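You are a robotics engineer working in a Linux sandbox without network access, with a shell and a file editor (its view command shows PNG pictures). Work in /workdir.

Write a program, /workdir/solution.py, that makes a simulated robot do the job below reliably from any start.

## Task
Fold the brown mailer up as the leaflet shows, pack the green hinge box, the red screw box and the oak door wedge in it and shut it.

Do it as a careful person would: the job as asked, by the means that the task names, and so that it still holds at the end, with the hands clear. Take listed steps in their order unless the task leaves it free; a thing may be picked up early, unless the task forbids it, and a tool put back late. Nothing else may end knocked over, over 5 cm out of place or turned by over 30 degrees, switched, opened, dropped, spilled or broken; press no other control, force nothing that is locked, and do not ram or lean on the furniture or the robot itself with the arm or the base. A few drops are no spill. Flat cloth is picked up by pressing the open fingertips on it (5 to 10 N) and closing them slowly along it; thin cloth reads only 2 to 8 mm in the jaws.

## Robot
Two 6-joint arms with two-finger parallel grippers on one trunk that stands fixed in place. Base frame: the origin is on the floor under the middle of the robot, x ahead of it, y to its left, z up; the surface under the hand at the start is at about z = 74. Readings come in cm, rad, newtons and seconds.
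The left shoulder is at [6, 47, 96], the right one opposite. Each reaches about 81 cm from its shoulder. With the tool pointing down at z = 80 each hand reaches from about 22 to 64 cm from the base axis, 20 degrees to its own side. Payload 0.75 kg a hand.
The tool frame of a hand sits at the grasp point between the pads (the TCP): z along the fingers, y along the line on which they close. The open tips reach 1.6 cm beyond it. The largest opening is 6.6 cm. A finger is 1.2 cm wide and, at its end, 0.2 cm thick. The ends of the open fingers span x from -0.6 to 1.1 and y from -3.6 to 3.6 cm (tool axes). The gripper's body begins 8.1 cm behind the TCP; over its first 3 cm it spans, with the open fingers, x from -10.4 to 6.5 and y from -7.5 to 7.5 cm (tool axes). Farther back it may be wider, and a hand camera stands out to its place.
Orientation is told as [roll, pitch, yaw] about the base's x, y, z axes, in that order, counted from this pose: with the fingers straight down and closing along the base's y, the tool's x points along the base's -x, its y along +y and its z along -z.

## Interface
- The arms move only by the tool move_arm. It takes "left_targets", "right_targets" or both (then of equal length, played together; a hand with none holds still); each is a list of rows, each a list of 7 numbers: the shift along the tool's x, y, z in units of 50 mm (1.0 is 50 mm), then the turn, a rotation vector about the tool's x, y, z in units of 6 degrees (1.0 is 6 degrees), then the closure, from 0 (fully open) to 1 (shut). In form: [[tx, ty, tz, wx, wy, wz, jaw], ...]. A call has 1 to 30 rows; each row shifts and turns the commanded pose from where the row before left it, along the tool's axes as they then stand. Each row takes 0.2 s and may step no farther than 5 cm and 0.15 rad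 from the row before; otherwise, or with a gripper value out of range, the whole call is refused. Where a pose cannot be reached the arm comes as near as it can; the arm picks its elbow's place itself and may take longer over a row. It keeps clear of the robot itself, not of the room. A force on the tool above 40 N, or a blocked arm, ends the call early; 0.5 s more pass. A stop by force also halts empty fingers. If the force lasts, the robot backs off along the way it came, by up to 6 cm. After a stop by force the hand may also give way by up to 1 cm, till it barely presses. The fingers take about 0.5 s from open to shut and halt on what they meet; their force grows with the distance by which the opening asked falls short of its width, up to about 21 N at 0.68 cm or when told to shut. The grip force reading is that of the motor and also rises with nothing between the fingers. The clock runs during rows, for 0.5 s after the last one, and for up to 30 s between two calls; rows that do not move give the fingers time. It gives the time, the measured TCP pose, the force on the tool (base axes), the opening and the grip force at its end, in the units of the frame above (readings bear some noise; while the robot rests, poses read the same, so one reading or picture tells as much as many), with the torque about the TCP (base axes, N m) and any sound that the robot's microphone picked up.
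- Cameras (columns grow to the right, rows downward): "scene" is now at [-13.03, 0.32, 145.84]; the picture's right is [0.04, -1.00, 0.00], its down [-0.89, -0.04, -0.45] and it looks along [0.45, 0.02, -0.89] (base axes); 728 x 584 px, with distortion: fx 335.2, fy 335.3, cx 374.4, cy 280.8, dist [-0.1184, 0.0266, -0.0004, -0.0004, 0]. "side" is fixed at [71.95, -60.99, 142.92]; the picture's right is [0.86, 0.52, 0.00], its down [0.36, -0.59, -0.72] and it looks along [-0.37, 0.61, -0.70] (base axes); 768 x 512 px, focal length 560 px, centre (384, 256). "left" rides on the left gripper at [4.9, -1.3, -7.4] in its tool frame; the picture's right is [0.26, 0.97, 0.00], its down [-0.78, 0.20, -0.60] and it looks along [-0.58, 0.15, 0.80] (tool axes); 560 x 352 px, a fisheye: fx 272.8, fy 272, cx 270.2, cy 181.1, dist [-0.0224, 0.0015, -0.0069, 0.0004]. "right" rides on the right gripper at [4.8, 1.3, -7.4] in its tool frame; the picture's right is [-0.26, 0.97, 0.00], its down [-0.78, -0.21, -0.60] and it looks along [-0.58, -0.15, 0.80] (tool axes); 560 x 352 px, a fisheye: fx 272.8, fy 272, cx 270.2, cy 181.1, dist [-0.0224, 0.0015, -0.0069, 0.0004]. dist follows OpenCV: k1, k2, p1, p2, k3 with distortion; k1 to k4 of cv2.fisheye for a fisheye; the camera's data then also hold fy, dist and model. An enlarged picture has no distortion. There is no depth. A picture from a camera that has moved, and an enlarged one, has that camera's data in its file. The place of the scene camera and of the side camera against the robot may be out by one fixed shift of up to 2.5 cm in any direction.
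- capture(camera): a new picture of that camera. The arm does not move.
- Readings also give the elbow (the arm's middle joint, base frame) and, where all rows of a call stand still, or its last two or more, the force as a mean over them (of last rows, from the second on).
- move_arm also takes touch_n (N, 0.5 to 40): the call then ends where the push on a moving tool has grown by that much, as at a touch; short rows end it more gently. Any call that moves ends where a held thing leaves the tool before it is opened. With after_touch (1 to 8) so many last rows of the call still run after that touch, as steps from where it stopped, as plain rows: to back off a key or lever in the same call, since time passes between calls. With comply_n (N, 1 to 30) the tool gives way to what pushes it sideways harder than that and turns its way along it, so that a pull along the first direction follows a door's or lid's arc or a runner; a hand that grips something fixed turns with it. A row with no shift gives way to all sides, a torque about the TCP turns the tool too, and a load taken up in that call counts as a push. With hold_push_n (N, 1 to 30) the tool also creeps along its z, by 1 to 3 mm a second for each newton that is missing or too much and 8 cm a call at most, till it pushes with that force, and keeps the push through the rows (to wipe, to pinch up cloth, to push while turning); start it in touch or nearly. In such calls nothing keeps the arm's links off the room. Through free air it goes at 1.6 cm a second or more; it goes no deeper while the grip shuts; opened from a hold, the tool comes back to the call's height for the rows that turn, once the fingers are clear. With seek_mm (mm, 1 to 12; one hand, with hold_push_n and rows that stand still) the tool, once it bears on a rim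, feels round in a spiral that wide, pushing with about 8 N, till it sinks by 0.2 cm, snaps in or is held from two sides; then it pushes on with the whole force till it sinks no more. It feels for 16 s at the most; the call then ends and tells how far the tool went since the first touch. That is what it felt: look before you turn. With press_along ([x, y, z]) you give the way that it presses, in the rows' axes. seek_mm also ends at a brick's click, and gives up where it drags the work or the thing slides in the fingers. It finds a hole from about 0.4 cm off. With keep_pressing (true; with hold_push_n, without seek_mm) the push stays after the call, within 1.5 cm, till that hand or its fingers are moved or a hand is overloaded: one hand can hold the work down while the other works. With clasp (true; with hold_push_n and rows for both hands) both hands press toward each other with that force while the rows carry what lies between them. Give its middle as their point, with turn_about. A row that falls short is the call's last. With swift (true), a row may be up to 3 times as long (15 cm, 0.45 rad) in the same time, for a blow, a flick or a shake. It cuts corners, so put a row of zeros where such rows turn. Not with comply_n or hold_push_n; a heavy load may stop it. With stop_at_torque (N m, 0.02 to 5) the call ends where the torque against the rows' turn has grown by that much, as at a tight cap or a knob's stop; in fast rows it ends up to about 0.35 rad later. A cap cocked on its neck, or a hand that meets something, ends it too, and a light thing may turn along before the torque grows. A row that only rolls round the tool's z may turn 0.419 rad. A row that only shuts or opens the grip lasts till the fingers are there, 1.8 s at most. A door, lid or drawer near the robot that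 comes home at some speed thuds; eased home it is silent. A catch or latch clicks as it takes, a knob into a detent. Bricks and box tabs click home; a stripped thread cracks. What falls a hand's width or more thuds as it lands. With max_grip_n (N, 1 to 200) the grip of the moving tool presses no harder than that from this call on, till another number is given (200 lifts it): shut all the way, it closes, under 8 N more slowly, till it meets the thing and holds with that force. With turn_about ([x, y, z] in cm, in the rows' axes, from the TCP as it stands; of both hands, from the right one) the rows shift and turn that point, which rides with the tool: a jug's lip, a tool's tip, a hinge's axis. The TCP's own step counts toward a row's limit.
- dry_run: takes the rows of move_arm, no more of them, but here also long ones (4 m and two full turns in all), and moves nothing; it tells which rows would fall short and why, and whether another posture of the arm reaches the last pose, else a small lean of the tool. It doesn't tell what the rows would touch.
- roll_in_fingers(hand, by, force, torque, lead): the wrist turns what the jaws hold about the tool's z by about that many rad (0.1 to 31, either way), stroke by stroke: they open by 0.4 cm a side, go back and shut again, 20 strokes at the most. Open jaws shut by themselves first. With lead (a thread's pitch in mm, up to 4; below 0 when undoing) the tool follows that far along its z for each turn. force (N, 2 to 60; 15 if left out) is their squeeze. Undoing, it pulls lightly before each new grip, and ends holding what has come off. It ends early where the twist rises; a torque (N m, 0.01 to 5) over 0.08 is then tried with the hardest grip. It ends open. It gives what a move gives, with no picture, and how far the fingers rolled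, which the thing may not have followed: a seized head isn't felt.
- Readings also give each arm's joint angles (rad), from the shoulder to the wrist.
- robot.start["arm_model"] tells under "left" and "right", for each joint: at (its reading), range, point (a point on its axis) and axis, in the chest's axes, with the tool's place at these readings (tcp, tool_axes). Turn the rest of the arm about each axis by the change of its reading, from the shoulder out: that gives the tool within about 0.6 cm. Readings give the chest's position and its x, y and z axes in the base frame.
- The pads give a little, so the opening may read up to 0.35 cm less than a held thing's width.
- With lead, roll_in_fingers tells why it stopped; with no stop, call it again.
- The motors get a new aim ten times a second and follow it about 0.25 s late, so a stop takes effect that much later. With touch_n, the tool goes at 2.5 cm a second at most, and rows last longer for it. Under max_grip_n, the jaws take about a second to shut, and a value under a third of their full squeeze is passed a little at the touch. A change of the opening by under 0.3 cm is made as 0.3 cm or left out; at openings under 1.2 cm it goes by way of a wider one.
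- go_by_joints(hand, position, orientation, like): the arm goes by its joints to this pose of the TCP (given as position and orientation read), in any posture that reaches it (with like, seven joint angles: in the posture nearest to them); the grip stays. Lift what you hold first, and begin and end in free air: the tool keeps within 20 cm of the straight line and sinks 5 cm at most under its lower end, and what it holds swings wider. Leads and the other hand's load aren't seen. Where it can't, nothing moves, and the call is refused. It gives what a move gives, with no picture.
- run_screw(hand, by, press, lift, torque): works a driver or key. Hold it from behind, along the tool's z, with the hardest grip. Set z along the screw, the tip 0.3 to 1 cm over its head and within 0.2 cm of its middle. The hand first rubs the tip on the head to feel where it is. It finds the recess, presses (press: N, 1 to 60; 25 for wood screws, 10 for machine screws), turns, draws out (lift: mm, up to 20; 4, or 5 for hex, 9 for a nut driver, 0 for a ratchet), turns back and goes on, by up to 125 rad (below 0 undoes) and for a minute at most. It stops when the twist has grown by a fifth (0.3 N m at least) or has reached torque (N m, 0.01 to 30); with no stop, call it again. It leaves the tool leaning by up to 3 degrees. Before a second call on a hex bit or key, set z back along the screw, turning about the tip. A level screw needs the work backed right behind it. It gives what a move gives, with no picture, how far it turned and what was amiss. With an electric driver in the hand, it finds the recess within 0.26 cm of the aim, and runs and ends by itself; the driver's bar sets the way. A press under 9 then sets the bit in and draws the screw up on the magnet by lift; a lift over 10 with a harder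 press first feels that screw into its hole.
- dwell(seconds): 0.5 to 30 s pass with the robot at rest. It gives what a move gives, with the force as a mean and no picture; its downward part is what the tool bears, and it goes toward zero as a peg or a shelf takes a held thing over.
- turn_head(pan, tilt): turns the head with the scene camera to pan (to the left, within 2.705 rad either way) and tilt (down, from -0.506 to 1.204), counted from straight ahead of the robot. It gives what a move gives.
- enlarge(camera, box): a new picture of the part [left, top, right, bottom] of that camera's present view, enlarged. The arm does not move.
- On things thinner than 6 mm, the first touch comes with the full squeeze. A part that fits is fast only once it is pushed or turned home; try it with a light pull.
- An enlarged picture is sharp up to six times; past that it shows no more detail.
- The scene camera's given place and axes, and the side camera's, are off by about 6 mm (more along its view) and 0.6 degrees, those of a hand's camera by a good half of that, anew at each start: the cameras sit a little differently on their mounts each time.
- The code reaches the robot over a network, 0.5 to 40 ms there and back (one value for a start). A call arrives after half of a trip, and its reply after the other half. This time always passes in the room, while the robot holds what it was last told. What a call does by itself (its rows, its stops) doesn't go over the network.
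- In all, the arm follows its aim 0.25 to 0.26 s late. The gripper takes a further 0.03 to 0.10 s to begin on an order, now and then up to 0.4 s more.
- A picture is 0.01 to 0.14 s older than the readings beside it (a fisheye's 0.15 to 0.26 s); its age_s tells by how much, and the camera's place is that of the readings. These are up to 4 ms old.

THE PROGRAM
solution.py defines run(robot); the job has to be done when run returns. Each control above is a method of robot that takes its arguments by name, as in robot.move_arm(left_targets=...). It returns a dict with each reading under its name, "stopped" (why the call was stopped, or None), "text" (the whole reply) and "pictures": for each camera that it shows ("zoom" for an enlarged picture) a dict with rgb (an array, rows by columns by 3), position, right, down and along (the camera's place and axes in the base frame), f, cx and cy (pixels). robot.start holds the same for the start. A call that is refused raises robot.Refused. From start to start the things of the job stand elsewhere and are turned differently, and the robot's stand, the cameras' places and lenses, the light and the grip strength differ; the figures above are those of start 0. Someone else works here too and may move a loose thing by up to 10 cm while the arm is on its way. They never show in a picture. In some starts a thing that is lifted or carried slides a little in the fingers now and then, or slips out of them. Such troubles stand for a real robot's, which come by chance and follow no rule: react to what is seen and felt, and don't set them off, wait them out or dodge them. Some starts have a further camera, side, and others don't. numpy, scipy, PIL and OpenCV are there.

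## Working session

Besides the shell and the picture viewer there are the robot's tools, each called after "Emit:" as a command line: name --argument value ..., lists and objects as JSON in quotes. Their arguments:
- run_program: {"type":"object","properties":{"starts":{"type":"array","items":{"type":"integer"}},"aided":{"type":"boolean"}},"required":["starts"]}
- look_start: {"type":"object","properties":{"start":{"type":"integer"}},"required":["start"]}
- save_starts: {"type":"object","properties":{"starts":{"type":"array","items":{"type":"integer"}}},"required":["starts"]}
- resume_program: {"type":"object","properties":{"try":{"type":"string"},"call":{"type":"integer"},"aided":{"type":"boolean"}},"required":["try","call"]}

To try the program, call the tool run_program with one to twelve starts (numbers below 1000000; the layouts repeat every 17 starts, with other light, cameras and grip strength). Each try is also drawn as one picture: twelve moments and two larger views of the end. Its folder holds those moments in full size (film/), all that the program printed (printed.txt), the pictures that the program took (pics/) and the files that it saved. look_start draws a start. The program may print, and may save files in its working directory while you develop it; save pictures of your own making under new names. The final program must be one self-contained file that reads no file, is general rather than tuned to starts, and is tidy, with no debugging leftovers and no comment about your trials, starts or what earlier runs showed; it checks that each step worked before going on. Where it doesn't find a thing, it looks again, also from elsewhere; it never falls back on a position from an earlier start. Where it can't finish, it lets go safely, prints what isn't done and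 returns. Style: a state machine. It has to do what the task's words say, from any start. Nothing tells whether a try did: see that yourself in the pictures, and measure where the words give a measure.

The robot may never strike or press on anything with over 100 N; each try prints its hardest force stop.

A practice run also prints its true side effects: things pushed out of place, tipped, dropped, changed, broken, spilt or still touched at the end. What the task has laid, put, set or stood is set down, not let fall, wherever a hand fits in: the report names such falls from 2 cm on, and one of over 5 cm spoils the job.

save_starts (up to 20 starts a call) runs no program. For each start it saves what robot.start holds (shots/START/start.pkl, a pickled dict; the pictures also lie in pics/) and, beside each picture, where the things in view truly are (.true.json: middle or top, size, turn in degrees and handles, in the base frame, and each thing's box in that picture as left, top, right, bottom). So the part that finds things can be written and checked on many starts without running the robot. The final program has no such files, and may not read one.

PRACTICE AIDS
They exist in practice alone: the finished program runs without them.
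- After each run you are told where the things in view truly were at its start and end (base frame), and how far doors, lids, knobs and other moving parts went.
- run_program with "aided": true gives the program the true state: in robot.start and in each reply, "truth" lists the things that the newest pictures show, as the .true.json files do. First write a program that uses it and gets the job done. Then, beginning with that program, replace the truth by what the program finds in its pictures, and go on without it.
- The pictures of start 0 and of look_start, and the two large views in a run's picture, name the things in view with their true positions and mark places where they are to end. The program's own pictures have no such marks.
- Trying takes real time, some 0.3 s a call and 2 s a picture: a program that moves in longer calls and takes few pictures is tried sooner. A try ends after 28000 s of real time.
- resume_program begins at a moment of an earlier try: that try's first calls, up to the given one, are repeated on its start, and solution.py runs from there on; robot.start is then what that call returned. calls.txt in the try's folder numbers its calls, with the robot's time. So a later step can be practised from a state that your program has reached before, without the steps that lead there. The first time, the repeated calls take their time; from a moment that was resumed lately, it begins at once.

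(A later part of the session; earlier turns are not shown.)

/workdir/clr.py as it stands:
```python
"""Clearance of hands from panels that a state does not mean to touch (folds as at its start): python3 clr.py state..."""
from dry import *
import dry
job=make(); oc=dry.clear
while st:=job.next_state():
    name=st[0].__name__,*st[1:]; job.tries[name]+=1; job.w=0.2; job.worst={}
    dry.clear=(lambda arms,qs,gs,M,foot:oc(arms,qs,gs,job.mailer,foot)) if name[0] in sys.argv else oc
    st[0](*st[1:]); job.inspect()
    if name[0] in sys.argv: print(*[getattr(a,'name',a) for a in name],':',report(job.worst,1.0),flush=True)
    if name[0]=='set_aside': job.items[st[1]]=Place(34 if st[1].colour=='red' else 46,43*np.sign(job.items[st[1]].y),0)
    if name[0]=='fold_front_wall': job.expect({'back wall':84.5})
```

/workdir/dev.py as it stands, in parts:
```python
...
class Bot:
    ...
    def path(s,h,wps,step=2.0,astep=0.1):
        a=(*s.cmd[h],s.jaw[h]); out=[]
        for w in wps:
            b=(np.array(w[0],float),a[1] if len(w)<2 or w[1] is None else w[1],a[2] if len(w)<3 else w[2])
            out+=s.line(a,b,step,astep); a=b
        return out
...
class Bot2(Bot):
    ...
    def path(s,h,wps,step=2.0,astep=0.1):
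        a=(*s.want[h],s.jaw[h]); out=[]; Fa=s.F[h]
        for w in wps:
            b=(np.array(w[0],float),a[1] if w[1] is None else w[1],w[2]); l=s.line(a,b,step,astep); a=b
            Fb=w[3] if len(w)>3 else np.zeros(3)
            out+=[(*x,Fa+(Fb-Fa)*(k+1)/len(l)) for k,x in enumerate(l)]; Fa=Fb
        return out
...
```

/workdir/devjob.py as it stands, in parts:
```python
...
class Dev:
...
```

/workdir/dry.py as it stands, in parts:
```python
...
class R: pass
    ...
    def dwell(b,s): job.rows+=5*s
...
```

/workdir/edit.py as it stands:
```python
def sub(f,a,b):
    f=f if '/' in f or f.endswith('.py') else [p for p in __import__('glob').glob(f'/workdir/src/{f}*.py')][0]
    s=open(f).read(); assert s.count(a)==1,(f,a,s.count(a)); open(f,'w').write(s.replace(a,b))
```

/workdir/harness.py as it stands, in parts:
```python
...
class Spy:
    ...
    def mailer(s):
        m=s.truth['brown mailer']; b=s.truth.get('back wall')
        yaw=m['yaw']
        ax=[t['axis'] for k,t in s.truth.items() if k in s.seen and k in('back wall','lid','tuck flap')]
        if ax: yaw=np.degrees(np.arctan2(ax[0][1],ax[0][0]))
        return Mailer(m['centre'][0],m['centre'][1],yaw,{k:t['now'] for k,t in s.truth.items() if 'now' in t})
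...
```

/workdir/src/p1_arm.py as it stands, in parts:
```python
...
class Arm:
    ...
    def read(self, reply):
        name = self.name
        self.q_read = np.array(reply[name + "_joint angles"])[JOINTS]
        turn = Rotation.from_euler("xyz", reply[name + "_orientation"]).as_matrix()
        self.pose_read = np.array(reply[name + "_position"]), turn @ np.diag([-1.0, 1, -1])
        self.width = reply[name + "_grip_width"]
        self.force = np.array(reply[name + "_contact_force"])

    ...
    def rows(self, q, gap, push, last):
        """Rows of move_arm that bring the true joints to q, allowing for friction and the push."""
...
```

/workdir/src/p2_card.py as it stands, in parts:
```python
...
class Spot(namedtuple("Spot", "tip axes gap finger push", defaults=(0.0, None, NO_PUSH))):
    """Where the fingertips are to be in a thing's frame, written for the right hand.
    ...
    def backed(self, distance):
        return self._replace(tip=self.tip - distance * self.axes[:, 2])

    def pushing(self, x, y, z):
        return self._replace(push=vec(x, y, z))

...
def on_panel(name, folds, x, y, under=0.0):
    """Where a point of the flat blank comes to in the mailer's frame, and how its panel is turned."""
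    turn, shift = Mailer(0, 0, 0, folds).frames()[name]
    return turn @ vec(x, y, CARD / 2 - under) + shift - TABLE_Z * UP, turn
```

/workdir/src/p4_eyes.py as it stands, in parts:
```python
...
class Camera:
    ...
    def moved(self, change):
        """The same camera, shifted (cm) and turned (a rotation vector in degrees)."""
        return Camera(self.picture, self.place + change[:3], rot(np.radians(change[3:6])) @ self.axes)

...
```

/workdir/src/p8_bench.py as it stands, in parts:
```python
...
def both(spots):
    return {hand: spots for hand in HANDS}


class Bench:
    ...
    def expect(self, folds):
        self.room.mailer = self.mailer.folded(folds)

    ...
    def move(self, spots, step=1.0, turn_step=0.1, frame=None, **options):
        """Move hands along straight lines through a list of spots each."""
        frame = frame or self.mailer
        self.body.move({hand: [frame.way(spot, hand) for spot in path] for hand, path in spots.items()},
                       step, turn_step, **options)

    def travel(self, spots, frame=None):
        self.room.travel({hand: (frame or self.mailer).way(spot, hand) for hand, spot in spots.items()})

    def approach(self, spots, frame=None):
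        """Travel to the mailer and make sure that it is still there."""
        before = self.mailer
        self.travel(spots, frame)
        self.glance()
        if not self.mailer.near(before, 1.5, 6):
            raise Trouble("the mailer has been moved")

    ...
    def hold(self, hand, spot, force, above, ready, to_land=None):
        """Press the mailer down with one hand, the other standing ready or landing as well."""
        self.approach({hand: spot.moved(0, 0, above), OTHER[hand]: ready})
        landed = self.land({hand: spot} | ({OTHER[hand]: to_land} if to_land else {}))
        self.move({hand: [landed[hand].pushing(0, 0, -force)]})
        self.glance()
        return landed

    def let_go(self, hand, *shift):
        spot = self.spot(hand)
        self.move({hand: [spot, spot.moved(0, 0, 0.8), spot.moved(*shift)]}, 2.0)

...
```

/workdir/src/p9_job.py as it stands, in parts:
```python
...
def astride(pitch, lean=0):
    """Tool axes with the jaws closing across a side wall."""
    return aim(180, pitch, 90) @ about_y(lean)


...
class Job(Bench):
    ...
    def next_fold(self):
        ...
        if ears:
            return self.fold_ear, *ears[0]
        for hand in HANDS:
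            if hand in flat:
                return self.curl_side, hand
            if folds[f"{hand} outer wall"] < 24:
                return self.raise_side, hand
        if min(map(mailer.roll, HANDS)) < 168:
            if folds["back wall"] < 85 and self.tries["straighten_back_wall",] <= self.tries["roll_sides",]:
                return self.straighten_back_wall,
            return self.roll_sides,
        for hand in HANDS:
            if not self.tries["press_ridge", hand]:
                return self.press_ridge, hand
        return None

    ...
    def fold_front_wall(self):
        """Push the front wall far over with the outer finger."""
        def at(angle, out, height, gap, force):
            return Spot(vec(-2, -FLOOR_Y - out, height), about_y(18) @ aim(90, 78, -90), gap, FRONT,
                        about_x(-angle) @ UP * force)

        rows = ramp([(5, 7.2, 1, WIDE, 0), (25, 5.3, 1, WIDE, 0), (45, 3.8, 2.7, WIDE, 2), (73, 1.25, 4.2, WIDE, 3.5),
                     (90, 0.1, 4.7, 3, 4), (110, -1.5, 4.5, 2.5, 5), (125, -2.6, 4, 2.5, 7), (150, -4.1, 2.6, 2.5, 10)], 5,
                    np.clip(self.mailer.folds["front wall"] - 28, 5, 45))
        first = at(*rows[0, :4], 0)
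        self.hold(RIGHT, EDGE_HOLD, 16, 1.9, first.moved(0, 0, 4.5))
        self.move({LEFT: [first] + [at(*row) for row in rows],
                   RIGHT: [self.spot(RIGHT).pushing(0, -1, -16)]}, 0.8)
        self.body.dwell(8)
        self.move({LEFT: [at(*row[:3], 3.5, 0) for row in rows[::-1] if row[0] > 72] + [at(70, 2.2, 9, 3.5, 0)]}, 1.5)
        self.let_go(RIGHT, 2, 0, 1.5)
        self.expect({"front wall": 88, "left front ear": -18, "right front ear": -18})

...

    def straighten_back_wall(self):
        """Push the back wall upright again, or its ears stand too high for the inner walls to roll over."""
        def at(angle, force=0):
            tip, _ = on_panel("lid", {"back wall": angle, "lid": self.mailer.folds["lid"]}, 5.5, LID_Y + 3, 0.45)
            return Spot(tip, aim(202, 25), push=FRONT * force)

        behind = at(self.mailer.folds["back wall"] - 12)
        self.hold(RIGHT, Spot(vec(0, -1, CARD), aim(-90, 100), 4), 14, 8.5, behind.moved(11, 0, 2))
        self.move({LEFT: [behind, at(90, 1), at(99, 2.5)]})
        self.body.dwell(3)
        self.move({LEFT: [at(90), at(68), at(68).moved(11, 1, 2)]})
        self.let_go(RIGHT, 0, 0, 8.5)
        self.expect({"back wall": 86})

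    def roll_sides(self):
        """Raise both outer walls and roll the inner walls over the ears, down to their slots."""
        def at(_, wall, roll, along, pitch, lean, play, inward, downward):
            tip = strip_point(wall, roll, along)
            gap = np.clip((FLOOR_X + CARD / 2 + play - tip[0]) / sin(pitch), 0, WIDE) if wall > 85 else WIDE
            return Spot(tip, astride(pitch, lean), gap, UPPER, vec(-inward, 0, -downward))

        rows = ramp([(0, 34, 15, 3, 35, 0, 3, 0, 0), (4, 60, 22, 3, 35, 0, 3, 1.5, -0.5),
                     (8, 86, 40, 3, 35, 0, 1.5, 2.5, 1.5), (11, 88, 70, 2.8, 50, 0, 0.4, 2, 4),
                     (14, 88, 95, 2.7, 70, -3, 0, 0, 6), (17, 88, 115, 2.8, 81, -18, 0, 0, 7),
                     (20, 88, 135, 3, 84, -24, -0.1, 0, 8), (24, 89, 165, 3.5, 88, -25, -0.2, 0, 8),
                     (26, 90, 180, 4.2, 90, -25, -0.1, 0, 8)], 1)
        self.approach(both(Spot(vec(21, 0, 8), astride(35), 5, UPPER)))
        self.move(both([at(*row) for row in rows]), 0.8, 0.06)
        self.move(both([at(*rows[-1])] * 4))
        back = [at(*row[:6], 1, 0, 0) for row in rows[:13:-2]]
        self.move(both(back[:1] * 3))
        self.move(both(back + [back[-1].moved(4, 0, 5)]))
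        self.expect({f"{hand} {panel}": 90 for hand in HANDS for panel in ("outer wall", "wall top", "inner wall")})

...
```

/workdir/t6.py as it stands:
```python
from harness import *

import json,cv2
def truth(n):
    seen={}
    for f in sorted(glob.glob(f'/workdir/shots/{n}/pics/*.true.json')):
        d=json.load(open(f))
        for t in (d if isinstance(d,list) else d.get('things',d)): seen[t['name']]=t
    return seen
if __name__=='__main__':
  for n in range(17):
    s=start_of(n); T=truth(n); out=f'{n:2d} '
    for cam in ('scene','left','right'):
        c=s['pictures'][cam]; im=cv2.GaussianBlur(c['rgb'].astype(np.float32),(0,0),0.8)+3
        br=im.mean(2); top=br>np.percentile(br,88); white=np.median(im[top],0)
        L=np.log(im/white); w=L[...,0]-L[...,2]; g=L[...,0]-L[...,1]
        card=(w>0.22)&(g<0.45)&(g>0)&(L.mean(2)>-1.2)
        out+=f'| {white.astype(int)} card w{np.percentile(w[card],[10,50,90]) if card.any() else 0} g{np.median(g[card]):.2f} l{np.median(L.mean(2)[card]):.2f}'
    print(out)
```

```bash
cd /workdir; grep -A8 -E "^\[(11|12|14|21|22)\]" runs/069_start6/moves.txt | cut -c1-250; cat ex_side.py | sed -n '/def roll4/,$p'
```

```text
[11] fold_front_wall @242
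    245 r[8.84 2.07 1.81]<[8.9  1.5  2.07] F[ 2. -3.  2.] w1.97 B=83 F=24 lBE~-12 lW~16 lid=-22 rBE=-18 |[39.4, 0.4, 74.1] -91 t0
    246 r[8.61 2.33 1.08]<[8.9  1.5  0.62] F[ 2. -2.  6.] w1.97 B=83 F=24 lBE~-12 lW~16 lid=-22 rBE=-18 |[39.4, 0.4, 74.1] -91 t0
    247 r[9.03 1.82 1.07]<[8.9  1.5  1.08] F[-1.  2. 24.] w1.97 B=83 F=24 lBE~-12 lW~16 lid=-22 rBE=-18 |[39.4, 0.4, 74.2] -91 t0
    250 l[-1.98 -2.14  2.54]<[-2.   -1.55  2.6 ] F[ 10. -14.  21.] w2.49 r[9.14 1.48 1.04]<[8.9  1.5  1.08] F[-3.  4. 23.] w1.91 B=83 F=149 lBE~-12 lFE=-32 lW~16 lid=-22 rBE=-18 rFE=-32 |[39.8, 0.5, 74.1] -93 t0
    252 l[-1.66 -7.87  8.17]<[-2.   -7.85  9.  ] F[-1.  1. -4.] w3.45 B=83 F=94 lBE~-12 lFE=-39 lW~16 lid=-22 rBE=-18 rFE=-39 |[39.8, 0.4, 74.2] -93 t0
    253 r[10.96  1.5   2.33]<[10.9   1.5   2.58] F[-2.  4. -4.] w1.97 B=83 F=94 lBE~-12 lFE=-39 lW~16 lid=-22 rBE=-18 rFE=-39 |[39.8, 0.5, 74.1] -93 t0
[12] fold_ear right front @258
    261 l[ 2.11 -1.88  1.27]<[ 2.   -1.9   1.59] F[-1. -1.  1.] w1.36 B=83 F=93 lBE=-12 lFE=-39 lW~16 lid=-22 rBE~-18 rFE=-39 |[39.8, 0.5, 74.1] -93 t0
    262 l[ 2.14 -1.91  0.51]<[ 2.   -1.9   0.14] F[ 5. -5. 12.] w1.36 B=83 F=92 lBE=-12 lFE=-39 lW~16 lid=-22 rBE~-18 rFE=-39 |[39.9, 0.4, 74.1] -93 t0
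    263 l[ 2.06 -1.87  0.49]<[ 2.   -1.9   0.51] F[-4.  1. 19.] w1.36 B=83 F=92 lBE=-12 lFE=-39 lW~16 lid=-22 rBE~-18 rFE=-39 |[39.9, 0.4, 74.1] -93 t0
    265 r[ 12.11 -10.61   1.72]<[ 12.4 -11.3   1.6] F[ 3. -3.  2.] w0.90 B=83 F=92 lBE=-12 lFE=-39 lW~16 lid=-22 rBE~-18 rFE=-39 |[39.9, 0.4, 74.1] -93 t0
    266 r[ 7.23 -4.48  1.53]<[ 6.5  -3.84  1.6 ] F[ 4. -2.  3.] w2.06 B=80 F=82 lBE=-12 lFE=-39 lW~16 lid~-22 rBE=-18 rFE=149 |[40.9, 1.3, 74.1] -87 t0
    268 r[16.29 -8.14  1.56]<[16.5  -5.85  1.6 ] F[-3.  3. -5.] w3.57 B=80 F=82 lBE=-12 lFE=-39 lW~16 lid~-22 rBE=-18 |[40.8, 1.3, 74.1] -87 t0
    269 l[ 1.65 -2.6   8.56]<[ 2.1  -2.01  9.01] F[-0. -0. -4.] w1.36 B=80 F=82 lBE~-12 lFE=-39 lW=16 lid=-21 rBE=-18 |[40.9, 1.3, 74.1] -87 t0
[13] fold_ear right back @274
--
[14] fold_ear left front @290
    293 r[ 2.09 -2.11  1.35]<[ 2.   -1.9   1.59] F[-0.  1.  1.] w1.36 B=84 F=82 lBE~-12 lFE=-39 lW~16 lid=-22 rBE=92 |[40.9, 1.1, 74.1] -88 t0
    294 r[ 2.13 -2.13  0.61]<[ 2.   -1.9   0.14] F[ 8. -6. 11.] w1.36 B=84 F=82 lBE~-12 lFE=-39 lW~16 lid=-22 rBE=92 |[41.0, 1.3, 74.1] -88 t0
    295 r[ 2.11 -2.08  0.64]<[ 2.   -1.9   0.61] F[ 0. -2. 21.] w1.36 B=84 F=82 lBE~-12 lFE=-39 lW~16 lid=-22 rBE=92 |[41.0, 1.3, 74.1] -88 t0
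    297 l[ 12.29 -11.47   1.67]<[ 12.4  -12.01   1.6 ] F[ 2. -2.  2.] w0.96 B=84 F=82 lBE~-12 lFE=-39 lW~16 lid=-22 rBE=92 |[41.0, 1.3, 74.1] -88 t0
    298 l[ 7.26 -4.59  1.52]<[ 6.5  -3.84  1.6 ] F[ 4. -2.  2.] w2.00 B=81 F=80 lBE=-12 lFE=152 lW~16 lid~-22 rBE=92 |[42.0, 0.5, 74.1] -94 t0
    300 l[16.36 -8.5   1.82]<[16.5  -5.85  1.6 ] F[-1.  4. -4.] w3.60 B=81 F=80 lBE=-12 lW~16 lid~-22 rBE=92 |[42.0, 0.5, 74.1] -94 t0
    301 r[ 1.83 -2.82  8.44]<[ 2.2  -2.    9.11] F[-0.  1. -2.] w1.36 B=81 F=80 lBE=-12 lW~16 lid=-21 rBE=92 |[42.0, 0.6, 74.1] -94 t0
[15] slide_blank  @306
--
[21] straighten_back_wall @398
    401 r[-0.07 -0.63  1.08]<[ 0.   -1.    1.39] F[-1. -0.  2.] w4.03 B=83 F=80 lBE=92 lI=16 lO=35 lW=16 lid~-22 rBE=92 rI~6 rO=37 rT~7 |[40.4, 0.3, 74.1] -91 t0
    402 r[-0.04 -0.58  0.35]<[ 0.   -1.   -0.06] F[ 9. -6. 12.] w4.00 B=83 F=80 lBE=92 lI=16 lO=35 lW=16 lid~-22 rBE=92 rI~6 rO=37 rT~7 |[40.4, 0.4, 74.1] -91 t0
    403 r[ 0.03 -0.65  0.37]<[ 0.   -1.    0.35] F[-1.  2. 22.] w4.00 B=83 F=80 lBE=92 lI=16 lO=35 lW=16 lid~-22 rBE=92 rI~6 rO=37 rT~7 |[40.5, 0.4, 74.1] -91 t0
    405 l[5.61 5.97 8.43]<[5.5  5.75 9.19] F[-2. 10. -4.] w0.00 B=92 F=80 lBE=92 lI~16 lO=35 lW=16 rBE=92 rI~6 rO=37 rT~7 |[40.4, 0.4, 74.1] -91 t0
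    407 l[16.42 11.46  9.42]<[16.5  11.4   9.85] F[-2.  7. -3.] w0.00 B=88 F=80 lBE=92 lI=16 lO=35 lW=16 lid=-9 rBE=92 rI~6 rO=37 rT~7 |[40.4, 0.4, 74.1] -91 t0
    408 r[ 0.08 -0.68  7.95]<[ 0.1  -1.1   8.85] F[-1.  1. -3.] w4.03 B=88 F=80 lBE=92 lI=16 lO~35 lW=16 lid=-9 rBE=92 rI~6 rO~37 rT~7 |[40.4, 0.4, 74.1] -91 t0
[22] roll_sides @413
    419 l[ 8.67 -0.21  1.15]<[8.75 0.   2.26] F[-3.  1.  1.] w0.93 r[ 8.95 -0.25  1.73]<[8.75 0.   2.26] F[-4.  1. 13.] w0.81 B~88 F=82 lI=114 lT=66 lW~16 lid~-9 rI=110 rT=70 |[40.1, 0.8, 74.1] -90 t0
    420 l[ 8.67 -0.19  1.15]<[8.75 0.   2.26] F[-3.  1.  1.] w0.93 r[ 8.91 -0.25  1.83]<[8.75 0.   2.26] F[-4.  2. 13.] w0.81 B~88 F=82 lI=114 lT=66 lW~16 lid~-9 rI=110 rT=70 |[40.1, 0.8, 74.1] -90 t0
    421 l[ 8.32 -0.2   2.12]<[8.75 0.   2.26] F[-6.  3. -2.] w2.03 r[ 8.74 -0.23  2.08]<[8.75 0.   2.26] F[-6.  3. -3.] w2.03 B~88 F=82 lI=115 lT=63 lW~16 lid~-9 rI=109 rT=70 |[40.5, 0.6, 75.0] -91 t6
    422 l[10.47  1.53 11.7 ]<[10.61  0.   11.94] F[-4.  4. -3.] w4.26 r[10.78  1.39 11.51]<[10.61  0.   11.94] F[-3.  4. -2.] w4.26 B~88 F~82 lBE=88 lI=66 lO=51 lT=37 lW=16 lid~-9 rBE=88 rFE=87 rI=63 rO=51 rT=41 |[38.7, 0.5, 74.1] -91 t0
[23] roll_sides @427
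    432 l[ 8.7  -0.29  1.31]<[8.75 0.   2.26] F[ 2. -2.  4.] w1.01 r[ 8.83 -0.15  1.49]<[8.75 0.   2.26] F[ 1. -1.  6.] w0.93 B~88 F=83 lI=117 lT=62 lW~16 lid~-9 rI=110 rT=70 |[38.2, 0.6, 74.1] -91 t0
    433 l[ 8.7  -0.29  1.31]<[8.75 0.   2.26] F[ 0. -1.  3.] w1.01 r[ 8.84 -0.15  1.49]<[8.75 0.   2.26] F[ 0. -1.  6.] w0.90 B~88 F=83 lI=117 lT=62 lW~16 lid~-9 rI=110 rT=70 |[38.2, 0.6, 74.1] -91 t0
    434 l[ 8.34 -0.13  2.23]<[8.75 0.   2.26] F[-7.  3. -4.] w2.03 r[8.65 0.02 2.25]<[8.75 0.   2.26] F[-6.  2. -4.] w2.03 B~88 F=83 lI=116 lT=60 lW~16 lid~-9 rI=109 rT=69 |[38.5, 0.7, 74.9] -92 t6
def roll4(M,h,T=ROLL4):
    out=[]
    for k,be,de,a,p,lean,free,fx,fz in T:
        U=strip(be,de,a,0.15); g=np.clip((FLOOR_X+0.15+free-U[0])/sin(p),0,6.5) if k>=8 else 6.5
        out.append(M.way(h,U,SA(p,lean),g,UP,(-fx,0,fz)))
    return out
```

```bash
cd /workdir; python3 - <<'E'
from edit import sub
s=open('src/p9_job.py').read()
a=s.index("    def straighten_back_wall(self):"); b=s.index("    def roll_sides(self):")
s=s[:a]+'''    def square_walls(self):
        """Push both long walls upright again, or their ears stand too high for the inner walls to roll over."""
        def back(angle, force=0):
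            tip, _ = on_panel("lid", {"back wall": angle, "lid": self.mailer.folds["lid"]}, 5.5, LID_Y + 3, 0.45)
            return Spot(tip, aim(202, 25), push=FRONT * force)

        def front(angle, force=0):
            tip, _ = on_panel("front wall", {"front wall": angle}, 6, -FLOOR_Y - 5.2, 0.3)
            return Spot(tip, aim(125, 42), push=-FRONT * force)

        behind = back(self.mailer.folds["back wall"] - 12)
        self.hold(RIGHT, Spot(vec(0, -1, CARD), aim(-90, 100), 4), 14, 8.5, behind.moved(11, 0, 2))
        self.move({LEFT: [behind, back(90, 1), back(100, 2.5)]})
        self.body.dwell(4)
        self.move({LEFT: [back(90), back(68), back(68).moved(11, 1, 2)]})
        self.expect({"back wall": 88, "lid": max(-9, self.mailer.folds["lid"])})
        self.travel({LEFT: front(60).backed(1.5)})
        self.move({LEFT: [front(85, 1), front(99, 3)]})
        self.body.dwell(4)
        self.move({LEFT: [front(85), front(60).backed(1.5)]})
        self.let_go(RIGHT, 0, 0, 8.5)
        self.expect({"front wall": 89})

'''+s[b:]
s=s.replace('''            if folds["back wall"] < 85 and self.tries["straighten_back_wall",] <= self.tries["roll_sides",]:
                return self.straighten_back_wall,
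            return self.roll_sides,''','''            return (self.roll_sides if self.tries["square_walls",] > self.tries["roll_sides",] else self.square_walls),''')
s=s.replace("(150, -4.1, 2.6, 2.5, 10)","(146, -3.9, 2.85, 2.5, 9.5)")
open('src/p9_job.py','w').write(s)
E
sed -i "s/if name\[0\]=='fold_front_wall'.*//" clr.py
python3 dry.py 6 0 0 0; python3 clr.py square_walls 2>&1 | head -3
python3 -c "
import pickle,sys; sys.path.insert(0,'.')
from harness import *
print(pickle.load(open('runs/069_start6/ck_21.pkl','rb'))['n'])"
cat > solution.py <<'E'
import sys; sys.path.insert(0,'/workdir')
from devjob import *
def run(robot): Dev(robot,ck=('069_start6',21),until=lambda l,k:l.startswith('fold_wings') or k>22 and l.startswith('square')).run()
E
```

```text
lift_wing 22s cpu0.5 q4min 0.63 l.rail/right arm=0.6 
raise_lid 46s cpu1.0 q4min 0.76 r.cube/deck=0.2 
square_walls 46s cpu1.4 q4min 0.44 l.finger/right arm=0.6 
square_walls : l.finger/lW=-0.1 l.finger/lid=-0.1 l.rail/lW=-0.1 l.finger/F=0.3 l.finger/right arm=0.6 l.finger/lFE=0.8 l.rail/right arm=0.8 l.tip/right arm=0.8 l.cube/deck=0.8
398
```

Emit:
resume_program --try "069_start6" --call 398 --aided true

```text
start 6: the program ran to its end; ended at 735 s after 32 calls; force stops 0; side effects: none; picture: runs/070_start6/film.png
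truly, at the start (base frame, cm): brown mailer middle [32.4, -5.9, 74.1], turned -98.0 degrees; green hinge box middle [24.9, 40.8, 74.9], turned -17.0 degrees; brown mailer inside top [32.8, -5.9, 74.3], turned -98.0 degrees; red screw box middle [28.6, -34.8, 74.9], turned -167.0 degrees; oak door wedge middle [42.0, -30.8, 74.9], turned 155.0 degrees; brown mailer right back ear middle [39.4, -18.7, 74.1], turned to 0.0 degrees (shut 90.0, open 0.0); brown mailer right lid wing middle [48.3, -18.9, 74.1], turned to 0.0 degrees (shut 90.0, open 0.0); brown mailer right wall top middle [30.2, -22.0, 74.1], turned to 0.0 degrees (shut 90.0, open 0.0); brown mailer left outer wall middle [34.1, 6.7, 74.1], turned to -0.0 degrees (shut 90.0, open 0.0); brown mailer right inner wall middle [29.7, -25.4, 74.1], turned to 0.0 degrees (shut 90.0, open 0.0); brown mailer left wall top middle [34.6, 10.2, 74.1], turned to 0.0 degrees (shut 90.0, open 0.0); brown mailer right outer wall middle [30.7, -18.5, 74.1], turned to -0.0 degrees (shut 90.0, open 0.0); brown mailer left inner wall middle [35.0, 13.6, 74.1], turned to 0.0 degrees (shut 90.0, open 0.0); brown mailer left back ear middle [42.6, 4.6, 74.1], turned to 0.0 degrees (shut 90.0, open 0.0); brown mailer left front ear middle [25.4, 6.9, 74.1], turned to -0.0 degrees (shut 90.0, open 0.0); brown mailer back wall middle [41.1, -7.1, 74.1], turned to -0.0 degrees (shut 90.0, open 0.0)
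truly, at the end (base frame, cm): brown mailer middle [40.3, 0.6, 74.1], turned -91.0 degrees; green hinge box middle [24.9, 40.8, 74.9], turned -17.0 degrees; brown mailer inside top [40.7, 0.6, 74.3], turned -91.0 degrees; red screw box middle [29.7, -42.8, 74.9], turned 178.0 degrees; oak door wedge middle [42.2, -42.7, 74.9], turned 179.0 degrees; brown mailer right wall top middle [39.9, -12.9, 79.3], turned to 53.2 degrees (shut 90.0, open 0.0); brown mailer left wall top middle [40.6, 14.1, 79.4], turned to 51.7 degrees (shut 90.0, open 0.0); brown mailer right inner wall middle [40.0, -10.4, 81.6], turned to 38.8 degrees (shut 90.0, open 0.0); brown mailer left inner wall middle [40.5, 11.7, 81.6], turned to 38.7 degrees (shut 90.0, open 0.0); brown mailer right lid wing middle [47.8, -10.3, 85.8], turned to 0.2 degrees (shut 90.0, open 0.0); brown mailer left lid wing middle [47.7, 11.1, 85.9], turned to 16.2 degrees (shut 90.0, open 0.0); brown mailer right outer wall middle [40.0, -11.0, 76.6], turned to 50.3 degrees (shut 90.0, open 0.0); brown mailer left outer wall middle [40.5, 12.2, 76.6], turned to 50.4 degrees (shut 90.0, open 0.0); brown mailer right front ear middle [37.0, -8.6, 77.1], turned to 89.1 degrees (shut 90.0, open 0.0); brown mailer left front ear middle [37.4, 10.0, 77.1], turned to 89.3 degrees (shut 90.0, open 0.0); brown mailer right back ear middle [43.6, -8.8, 77.4], turned to 87.6 degrees (shut 90.0, open 0.0)
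truly, parts that move: brown mailer right back ear turns from 90 (shut) to 0 (open) degrees: 0 at the start, -18.3 to 155.9 on the way, 87.6 at the end; brown mailer right lid wing turns from 90 (shut) to 0 (open) degrees: 0 at the start, 0 to 0.2 on the way, 0.2 at the end; brown mailer right wall top turns from 90 (shut) to 0 (open) degrees: 0 at the start, 0 to 95.6 on the way, 53.2 at the end; brown mailer left outer wall turns from 90 (shut) to 0 (open) degrees: -0 at the start, -0.1 to 90.4 on the way, 50.4 at the end; brown mailer right inner wall turns from 90 (shut) to 0 (open) degrees: 0 at the start, 0 to 73.6 on the way, 38.8 at the end; brown mailer left wall top turns from 90 (shut) to 0 (open) degrees: 0 at the start, -0.4 to 94.5 on the way, 51.7 at the end; brown mailer right outer wall turns from 90 (shut) to 0 (open) degrees: -0 at the start, -0 to 90.4 on the way, 50.3 at the end; brown mailer left inner wall turns from 90 (shut) to 0 (open) degrees: 0 at the start, 0 to 72.5 on the way, 38.7 at the end
[21] @398 square_walls t708: B~88 F~92 lBE~92 lI=16 lO=35 lW=16 lid~-7 rBE=92 rI=6 rO=37 rT=7 |[40.4, 0.4, 74.1] -91 t0
[22] @418 roll_sides t735: B~88 F~91 lBE~88 lI=39 lO=50 lT=52 lW=16 lid~-7 rBE=88 rI=39 rO=50 rT=53 |[40.3, 0.6, 74.1] -91 t0
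```

```bash
cd /workdir; head -32 runs/070_start6/moves.txt | cut -c1-230
```

```text
[21] square_walls @398
    401 r[ 0.02 -0.7   0.94]<[ 0.   -1.    1.39] F[ 1. -1.  2.] w4.03 B=83 F=80 lBE=92 lI=16 lO=35 lW=16 lid~-22 rBE=92 rI~6 rO=37 rT~7 |[40.4, 0.3, 74.1] -91 t0
    402 r[ 0.04 -0.64  0.36]<[ 0.   -1.   -0.06] F[ 7. -6. 12.] w4.00 B=83 F=80 lBE=92 lI=16 lO=35 lW=16 lid~-22 rBE=92 rI~6 rO=37 rT~7 |[40.4, 0.4, 74.1] -91 t0
    403 r[ 0.12 -0.62  0.35]<[ 0.   -1.    0.36] F[-0.  1. 24.] w4.00 B=83 F=80 lBE=92 lI=16 lO=35 lW=16 lid~-22 rBE=92 rI~6 rO=37 rT~7 |[40.4, 0.4, 74.1] -91 t0
    405 l[5.67 5.73 8.32]<[5.5  5.6  9.19] F[-2. 10. -4.] w0.00 B=92 F=80 lBE=92 lI=16 lO=35 lW=16 rBE=92 rI~6 rO~37 rT~7 |[40.4, 0.4, 74.1] -91 t0
    407 l[16.36 11.27  9.29]<[16.5  11.4   9.85] F[-2.  9. -3.] w0.00 B=88 F=80 lBE=92 lI=16 lO=35 lW=16 lid=-7 rBE=92 rI~6 rO=37 rT~7 |[40.4, 0.4, 74.1] -91 t0
    410 l[ 5.48 -5.68  5.17]<[ 6.   -5.13  5.33] F[  5. -10.   3.] w0.00 B=88 F=92 lBE=92 lI=16 lO=35 lW~16 lid=-7 rBE=92 rI~6 rO=37 rT~7 |[40.4, 0.4, 74.1] -91 t0
    412 l[ 6.91 -8.89  5.47]<[ 6.64 -9.42  5.51] F[-4.  2. -2.] w0.00 B=88 F=92 lBE=92 lI=16 lO=35 lW~16 lid=-7 rBE=92 rI~6 rO=37 rT~7 |[40.4, 0.4, 74.1] -91 t0
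    413 r[ 0.18 -0.7   8.2 ]<[ 0.1  -1.    8.86] F[-1.  1. -3.] w4.03 B=88 F=92 lBE=92 lI~16 lO=35 lW=16 lid=-7 rBE=92 rI~6 rO~37 rT~7 |[40.4, 0.4, 74.1] -91 t0
[22] roll_sides @418
    422 l[ 7.47 -0.22  2.78]<[8.75 0.   2.26] F[  7. -10.  22.] w2.12 r[ 7.66 -0.29  2.82]<[8.75 0.   2.26] F[  8. -10.  22.] w2.12 B~88 F=91 lI=68 lT=94 lW~16 lid~-7 rI=66 rT=96 |[40.4, 0.7, 74.1] -91 t0
    423 l[ 7.48 -0.2   2.79]<[8.75 0.   2.26] F[  6. -10.  22.] w2.09 r[ 7.71 -0.27  2.82]<[8.75 0.   2.26] F[ 7. -9. 22.] w2.12 B~88 F=91 lI=70 lT=92 lW~16 lid~-7 rI=68 rT=95 |[40.4, 0.7, 74.1] -91 t0
    424 l[ 7.42 -0.31  2.76]<[8.75 0.   2.26] F[-7.  2. -2.] w2.12 r[ 7.75 -0.32  2.79]<[8.75 0.   2.26] F[-9.  2.  0.] w2.09 B~88 F=91 lI=72 lW~16 lid~-7 rI=74 |[40.5, 0.7, 74.2] -91 t0
    425 l[10.53  0.05 11.69]<[10.61  0.   11.94] F[-3.  4. -2.] w4.29 r[10.83  0.07 11.53]<[10.61  0.   11.94] F[-4.  5. -2.] w4.26 B~88 F~91 lBE=88 lI=39 lO=50 lT=52 lW=16 lid~-7 rBE=88 rI=39 rO=50 rT=53 |[40.3, 0.6, 74.1] -91 t0
```

```bash
cd /workdir; python3 - <<'E'
from edit import sub
sub('p9','''                     (14, 88, 95, 2.7, 70, -3, 0, 0, 6), (17, 88, 115, 2.8, 81, -18, 0, 0, 7),
                     (20, 88, 135, 3, 84, -24, -0.1, 0, 8), (24, 89, 165, 3.5, 88, -25, -0.2, 0, 8),
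                     (26, 90, 180, 4.2, 90, -25, -0.1, 0, 8)], 1)
        self.approach(both(Spot(vec(21, 0, 8), astride(35), 5, UPPER)))
        self.move(both([at(*row) for row in rows]), 0.8, 0.06)
''','''                     (14, 88, 95, 2.7, 70, -3, 0, 0, 6), (17, 88, 115, 2.9, 81, -18, 0, 0, 6),
                     (20, 88, 135, 3.4, 84, -24, -0.1, 0, 5), (23, 89, 157, 4.1, 88, -25, -0.2, 0, 2),
                     (26, 90, 180, 3.9, 90, -25, -0.5, 0, -2)], 1)
        self.approach(both(Spot(vec(21, 0, 8), astride(35), 5, UPPER)))
        self.move(both([at(*row) for row in rows[:18]]), 0.8, 0.06)
        self.move(both([at(*row) for row in rows[18:24]]), 0.8, 0.06)
        self.move(both([at(*row) for row in rows[24:]]), 0.8, 0.06)
''')
E
python3 dry.py 6 0 0 0
cat > solution.py <<'E'
import sys; sys.path.insert(0,'/workdir')
from devjob import *
def run(robot): Dev(robot,ck=('070_start6',22),until=lambda l,k:l.startswith('fold_wings') or k>22 and l.startswith('square')).run()
E
```

```text
lift_wing 22s cpu0.6 q4min 0.63 l.rail/right arm=0.6 
raise_lid 46s cpu1.1 q4min 0.76 r.cube/deck=0.2 
square_walls 46s cpu1.7 q4min 0.44 l.finger/right arm=0.6 
```

Emit:
resume_program --try "070_start6" --call 418 --aided true

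```text
start 6: the program ran to its end; ended at 847 s after 93 calls; force stops 0; side effects: none; picture: runs/071_start6/film.png
truly, at the start (base frame, cm): brown mailer middle [32.4, -5.9, 74.1], turned -98.0 degrees; green hinge box middle [24.9, 40.8, 74.9], turned -17.0 degrees; brown mailer inside top [32.8, -5.9, 74.3], turned -98.0 degrees; red screw box middle [28.6, -34.8, 74.9], turned -167.0 degrees; oak door wedge middle [42.0, -30.8, 74.9], turned 155.0 degrees; brown mailer right back ear middle [39.4, -18.7, 74.1], turned to 0.0 degrees (shut 90.0, open 0.0); brown mailer right lid wing middle [48.3, -18.9, 74.1], turned to 0.0 degrees (shut 90.0, open 0.0); brown mailer right wall top middle [30.2, -22.0, 74.1], turned to 0.0 degrees (shut 90.0, open 0.0); brown mailer left outer wall middle [34.1, 6.7, 74.1], turned to -0.0 degrees (shut 90.0, open 0.0); brown mailer right inner wall middle [29.7, -25.4, 74.1], turned to 0.0 degrees (shut 90.0, open 0.0); brown mailer left wall top middle [34.6, 10.2, 74.1], turned to 0.0 degrees (shut 90.0, open 0.0); brown mailer right outer wall middle [30.7, -18.5, 74.1], turned to -0.0 degrees (shut 90.0, open 0.0); brown mailer left inner wall middle [35.0, 13.6, 74.1], turned to 0.0 degrees (shut 90.0, open 0.0); brown mailer left back ear middle [42.6, 4.6, 74.1], turned to 0.0 degrees (shut 90.0, open 0.0); brown mailer left front ear middle [25.4, 6.9, 74.1], turned to -0.0 degrees (shut 90.0, open 0.0); brown mailer back wall middle [41.1, -7.1, 74.1], turned to -0.0 degrees (shut 90.0, open 0.0)
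truly, at the end (base frame, cm): brown mailer middle [41.4, 0.5, 74.1], turned -95.0 degrees; green hinge box middle [42.5, 5.4, 75.2], turned 176.0 degrees; brown mailer inside top [41.8, 0.4, 74.3], turned -95.0 degrees; red screw box middle [42.3, -0.3, 75.2], turned -4.0 degrees; oak door wedge middle [41.1, -4.8, 75.2], turned -3.0 degrees; brown mailer right lid wing middle [48.1, -10.9, 85.8], turned to 0.1 degrees (shut 90.0, open 0.0); brown mailer left lid wing middle [49.1, 10.6, 86.0], turned to 16.2 degrees (shut 90.0, open 0.0); brown mailer right wall top middle [40.7, -8.8, 80.6], turned to 69.5 degrees (shut 90.0, open 0.0); brown mailer left wall top middle [42.2, 9.7, 80.6], turned to 69.5 degrees (shut 90.0, open 0.0); brown mailer right outer wall middle [40.7, -9.1, 77.3], turned to 89.8 degrees (shut 90.0, open 0.0); brown mailer right inner wall middle [40.7, -8.4, 77.6], turned to 108.8 degrees (shut 90.0, open 0.0); brown mailer left outer wall middle [42.2, 10.0, 77.3], turned to 89.8 degrees (shut 90.0, open 0.0); brown mailer right back ear middle [44.1, -9.0, 77.4], turned to 89.5 degrees (shut 90.0, open 0.0); brown mailer right front ear middle [37.6, -8.5, 77.1], turned to 89.5 degrees (shut 90.0, open 0.0); brown mailer left inner wall middle [42.1, 9.3, 77.6], turned to 108.7 degrees (shut 90.0, open 0.0); brown mailer left back ear middle [45.6, 9.4, 77.4], turned to 89.5 degrees (shut 90.0, open 0.0)
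truly, parts that move: brown mailer right back ear turns from 90 (shut) to 0 (open) degrees: 0 at the start, 0 to 92.1 on the way, 89.5 at the end; brown mailer right lid wing turns from 90 (shut) to 0 (open) degrees: 0 at the start, 0 to 0.2 on the way, 0.1 at the end; brown mailer right wall top turns from 90 (shut) to 0 (open) degrees: 0 at the start, 0 to 98.3 on the way, 69.5 at the end; brown mailer left outer wall turns from 90 (shut) to 0 (open) degrees: -0 at the start, -0 to 90.4 on the way, 89.8 at the end; brown mailer right inner wall turns from 90 (shut) to 0 (open) degrees: 0 at the start, 0 to 110.7 on the way, 108.8 at the end; brown mailer left wall top turns from 90 (shut) to 0 (open) degrees: 0 at the start, -0.4 to 97.9 on the way, 69.5 at the end; brown mailer right outer wall turns from 90 (shut) to 0 (open) degrees: -0 at the start, -0 to 90.4 on the way, 89.8 at the end; brown mailer left inner wall turns from 90 (shut) to 0 (open) degrees: 0 at the start, 0 to 110.1 on the way, 108.7 at the end
[22] @418 roll_sides t737: B~88 F~91 lI=109 lT=69 lW=16 lid~-7 rI=109 rT=69 |[41.0, 0.7, 74.1] -91 t0
[23] @432 press_ridge left t746: B~86 F~91 lI=109 lT=70 lW=16 lid~-8 rI=109 rT=69 |[41.0, 0.7, 74.1] -91 t0
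[24] @442 press_ridge right t755: B~86 F~91 lI=109 lT=70 lW=16 lid~-8 rI=109 rT=70 |[41.0, 0.7, 74.1] -91 t0
  item green hinge box [ 0.05 -0.2  -0.01]
[25] @452 pack green hinge box t785: B~86 F~91 lI=109 lT=69 lW=16 lid~-8 rI=109 rT=70 |[41.4, 0.5, 74.1] -95 t0
  item oak door wedge [-0.2  -0.26 -0.01]
[26] @471 pack oak door wedge t816: B~86 F~91 lI=109 lT=70 lW=16 lid~-8 rI=109 rT=70 |[41.4, 0.5, 74.1] -95 t0
  item red screw box [-0.22 -0.12 -0.01]
[27] @491 pack red screw box t847: B~85 F~91 lI=109 lT=70 lW=16 lid~-8 rI=109 rT=70 |[41.4, 0.5, 74.1] -95 t0
```

```bash
cd /workdir; head -22 runs/071_start6/moves.txt | cut -c1-230
```

```text
[22] roll_sides @418
    422 l[ 6.61 -0.03  5.2 ]<[6.51 0.   5.85] F[-2.  1.  5.] w3.25 r[7.44 0.09 5.09]<[6.51 0.   5.85] F[-1.  3.  5.] w3.25 B~88 F~92 lI=44 lO=86 lT=84 lW=16 lid~-7 rI=37 rT=98 |[40.4, 0.8, 74.1] -91 t0
    423 l[7.34 0.08 2.73]<[7.22 0.   2.92] F[ 4. -4.  5.] w2.35 r[7.49 0.07 2.71]<[7.22 0.   2.92] F[ 5. -5.  5.] w2.38 B~88 F=91 lI=63 lT=98 lW~16 lid~-7 rI=63 rT=98 |[40.6, 0.6, 74.1] -91 t0
    424 l[8.7  0.11 2.88]<[8.75 0.   2.56] F[ 4. -3.  2.] w0.84 r[8.65 0.02 2.92]<[8.75 0.   2.56] F[ 5. -3.  3.] w1.04 B~88 F=91 lI=110 lT=70 lW~16 lid~-7 rI=109 rT=69 |[41.1, 0.6, 74.1] -91 t0
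    425 l[8.64 0.03 2.89]<[8.75 0.   2.56] F[ 5. -1.  1.] w0.84 r[8.9  0.   2.92]<[8.75 0.   2.56] F[ 3. -0.  3.] w0.84 B~88 F=91 lI=110 lT=70 lW~16 lid~-7 rI=111 rT=69 |[41.2, 0.7, 74.1] -91 t0
    426 l[ 8.49 -0.45  2.39]<[8.75 0.   2.56] F[-6.  3. -4.] w1.97 r[ 8.78 -0.48  2.33]<[8.75 0.   2.56] F[-7.  3. -4.] w1.97 B~88 F=91 lI=109 lT=69 lW~16 lid~-7 rI=109 rT=69 |[41.0, 0.6, 74.2] -91 t1
    427 l[10.57 -0.61 11.62]<[10.61  0.   11.94] F[-4.  4. -1.] w4.29 r[10.97 -0.59 11.56]<[10.61  0.   11.94] F[-5.  4. -2.] w4.26 B~88 F~91 lI=109 lT=69 lW=16 lid~-7 rI=109 rT=69 |[41.0, 0.7, 74.1] -91 t0
[23] press_ridge left @432
    435 l[ 8.83 -2.09  6.84]<[ 8.85 -2.2   6.65] F[ 3. -3. 19.] w2.03 B=86 F=91 lI=109 lT=70 lW=16 lid=-8 rI~109 rT=69 |[41.0, 0.7, 74.1] -91 t0
    436 l[ 8.86 -2.03  6.79]<[ 8.85 -2.2   6.65] F[-3.  1. 28.] w2.00 B=86 F=91 lI=108 lT=70 lW=16 lid=-8 rI~109 rT=69 |[41.0, 0.7, 74.1] -91 t0
    437 l[ 8.93 -2.11  8.76]<[ 8.85 -2.2   9.15] F[-1. -1. -3.] w2.00 B=86 F=91 lI=109 lT=70 lW=16 lid=-8 rI~109 rT~69 |[41.0, 0.7, 74.1] -91 t0
[24] press_ridge right @442
    445 r[ 8.97 -1.99  6.91]<[ 8.85 -2.2   6.65] F[ 2. -1. 18.] w1.97 B=86 F=91 lI~109 lT=70 lW~16 lid=-8 rI=109 rT=70 |[41.0, 0.7, 74.1] -91 t0
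    446 r[ 9.   -1.93  6.92]<[ 8.85 -2.2   6.65] F[-0.  0. 28.] w1.97 B=86 F=91 lI~109 lT=70 lW~16 lid=-8 rI=108 rT=70 |[41.0, 0.7, 74.1] -91 t0
    447 r[ 8.99 -2.01  8.85]<[ 8.85 -2.2   9.15] F[-1.  1. -3.] w1.97 B=86 F=91 lI~109 lT~70 lW=16 lid=-8 rI=109 rT=70 |[41.0, 0.7, 74.1] -91 t0
[25] pack green hinge box @452
    464 l[4.94 0.67 0.9 ]<[4.58 0.4  1.28] F[-2. -1.  8.] w4.15 B=86 F=91 lI=109 lT=69 lW=16 lid=-8 rI=109 rT~70 |[41.4, 0.5, 74.1] -94 t0
    466 l[2.98 0.75 9.23]<[2.73 0.4  9.98] F[-1.  1. -4.] w4.96 B=86 F=91 lI=109 lT=69 lW=16 lid=-8 rI=109 rT=70 |[41.4, 0.5, 74.1] -95 t0
[26] pack oak door wedge @471
    484 r[5.11 0.3  0.99]<[5.08 0.4  1.15] F[-1. -0.  4.] w2.90 B=86 F=91 lI=109 lT~69 lW~16 lid=-8 rI=109 rT=70 |[41.4, 0.5, 74.1] -95 t0
    486 r[3.4  0.41 9.19]<[3.23 0.4  9.85] F[ 2. -1. -2.] w3.68 B=86 F=91 lI~109 lT=70 lW~16 lid=-8 rI=109 rT=70 |[41.4, 0.5, 74.1] -95 t0
[27] pack red screw box @491
```

```bash
cd /workdir; grep -h -i -B1 -A1 "heard\|click" runs/04[5-9]_start6/printed.txt runs/05[0-9]_start6/printed.txt | cut -c1-250 | head -40
```

```text
(3, 0.9, 0) [9.06 0.22 3.24] F[ 3.6   0.57 -2.5 ] w0.9 B~82 F=84 lBE=90 lFE=90 lI=110 lO=90 lT=70 lW~16 lid~5 rBE=90 rFE=90 rI=102 rO=90 rT=79 |[39.7, 1.5, 74.8] -90 t7
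   * 270 heard click, click
   * TEXT ['heard: click, click']
(1, 0.9, 8) [ 8.99 -0.61  0.56] F[3.91 0.97 7.9 ] w1.0 B~82 F=84 lBE=90 lFE=90 lI=108 lO=90 lT=72 lW~16 lid~5 rBE=90 rFE=90 rI=100 rO=90 rT=80 |[39.7, 1.4, 74.1] -90 t0
--
press 0 [8.71 0.14 7.09] F[-4.29 -3.71  4.2 ] w0.0 B~82 F~87 lBE=90 lFE=90 lI=101 lO=90 lT=78 lW=16 lid~5 rBE~90 rFE=90 rI=100 rO=90 rT=80 |[40.0, 1.4, 74.1] -90 t0
   * 287 heard click, click
   * TEXT ['heard: click, click']
press 5 [8.72 0.13 6.96] F[ 3.69  2.21 11.2 ] w0.0 B~82 F~87 lBE=90 lFE=90 lI=98 lO=90 lT=81 lW=16 lid~5 rBE~90 rFE=90 rI=100 rO=90 rT=80 |[40.0, 1.4, 74.2] -90 t0
--
press 0 [ 8.68 -2.19  6.7 ] F[ 0.6 -0.4  3.4] w2.0 B=87 F=87 lI=106 lT=73 lW=16 lid=3 rI~100 rT=80 |[40.0, 1.5, 74.2] -90 t0
   * 289 heard click, click
press 8 [ 8.7  -2.21  6.59] F[ 0.9  1.4 12.8] w2.0 B=88 F=89 lI=98 lT=81 lW=15 rI~100 rT=80 |[40.0, 1.5, 74.2] -90 t0
```

```bash
cd /workdir; python3 - <<'E'
from edit import sub
sub('p9','''                     (26, 90, 180, 3.9, 90, -25, -0.5, 0, -2)], 1)
''','''                     (26, 90, 180, 3.9, 90, -25, -0.55, 0, -2)], 1)
''')
sub('p9','''        self.move(both([at(*row) for row in rows[:18]]), 0.8, 0.06)
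        self.move(both([at(*row) for row in rows[18:24]]), 0.8, 0.06)
        self.move(both([at(*row) for row in rows[24:]]), 0.8, 0.06)
        self.move(both([at(*rows[-1])] * 4))
''','''        self.move(both([at(*row) for row in rows]), 0.8, 0.06)
        loose = Spot(vec(9.24, 0, 2.6), astride(90, -25), 0.8)
        self.move(both([loose] * 3))
        self.move(both([loose.moved(0, 0, -0.5).pushing(0, 0, -6), loose.moved(0, 0, -1.2).pushing(0, 0, -8)]), 0.3)
''')
sub('p1','''        self.arms = {hand: Arm(hand, robot.start) for hand in HANDS}

    def note(self, reply):
''','''        self.arms = {hand: Arm(hand, robot.start) for hand in HANDS}
        self.clicks = 0

    def note(self, reply):
        self.clicks += str(reply.get("heard")).count("click")
''')
E
python3 dry.py 6 0 0 0
cat > solution.py <<'E'
import sys; sys.path.insert(0,'/workdir')
from devjob import *
def tw(job): job.body.clicks=0
def run(robot): Dev(robot,ck=('070_start6',22),tweak=tw,until=lambda l,k:k>33 or k>22 and l.startswith('square')).run()
E
```

```text
lift_wing 22s cpu0.6 q4min 0.63 l.rail/right arm=0.6 
raise_lid 46s cpu1.0 q4min 0.76 r.cube/deck=0.2 
square_walls 46s cpu1.5 q4min 0.44 l.finger/right arm=0.6 
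```

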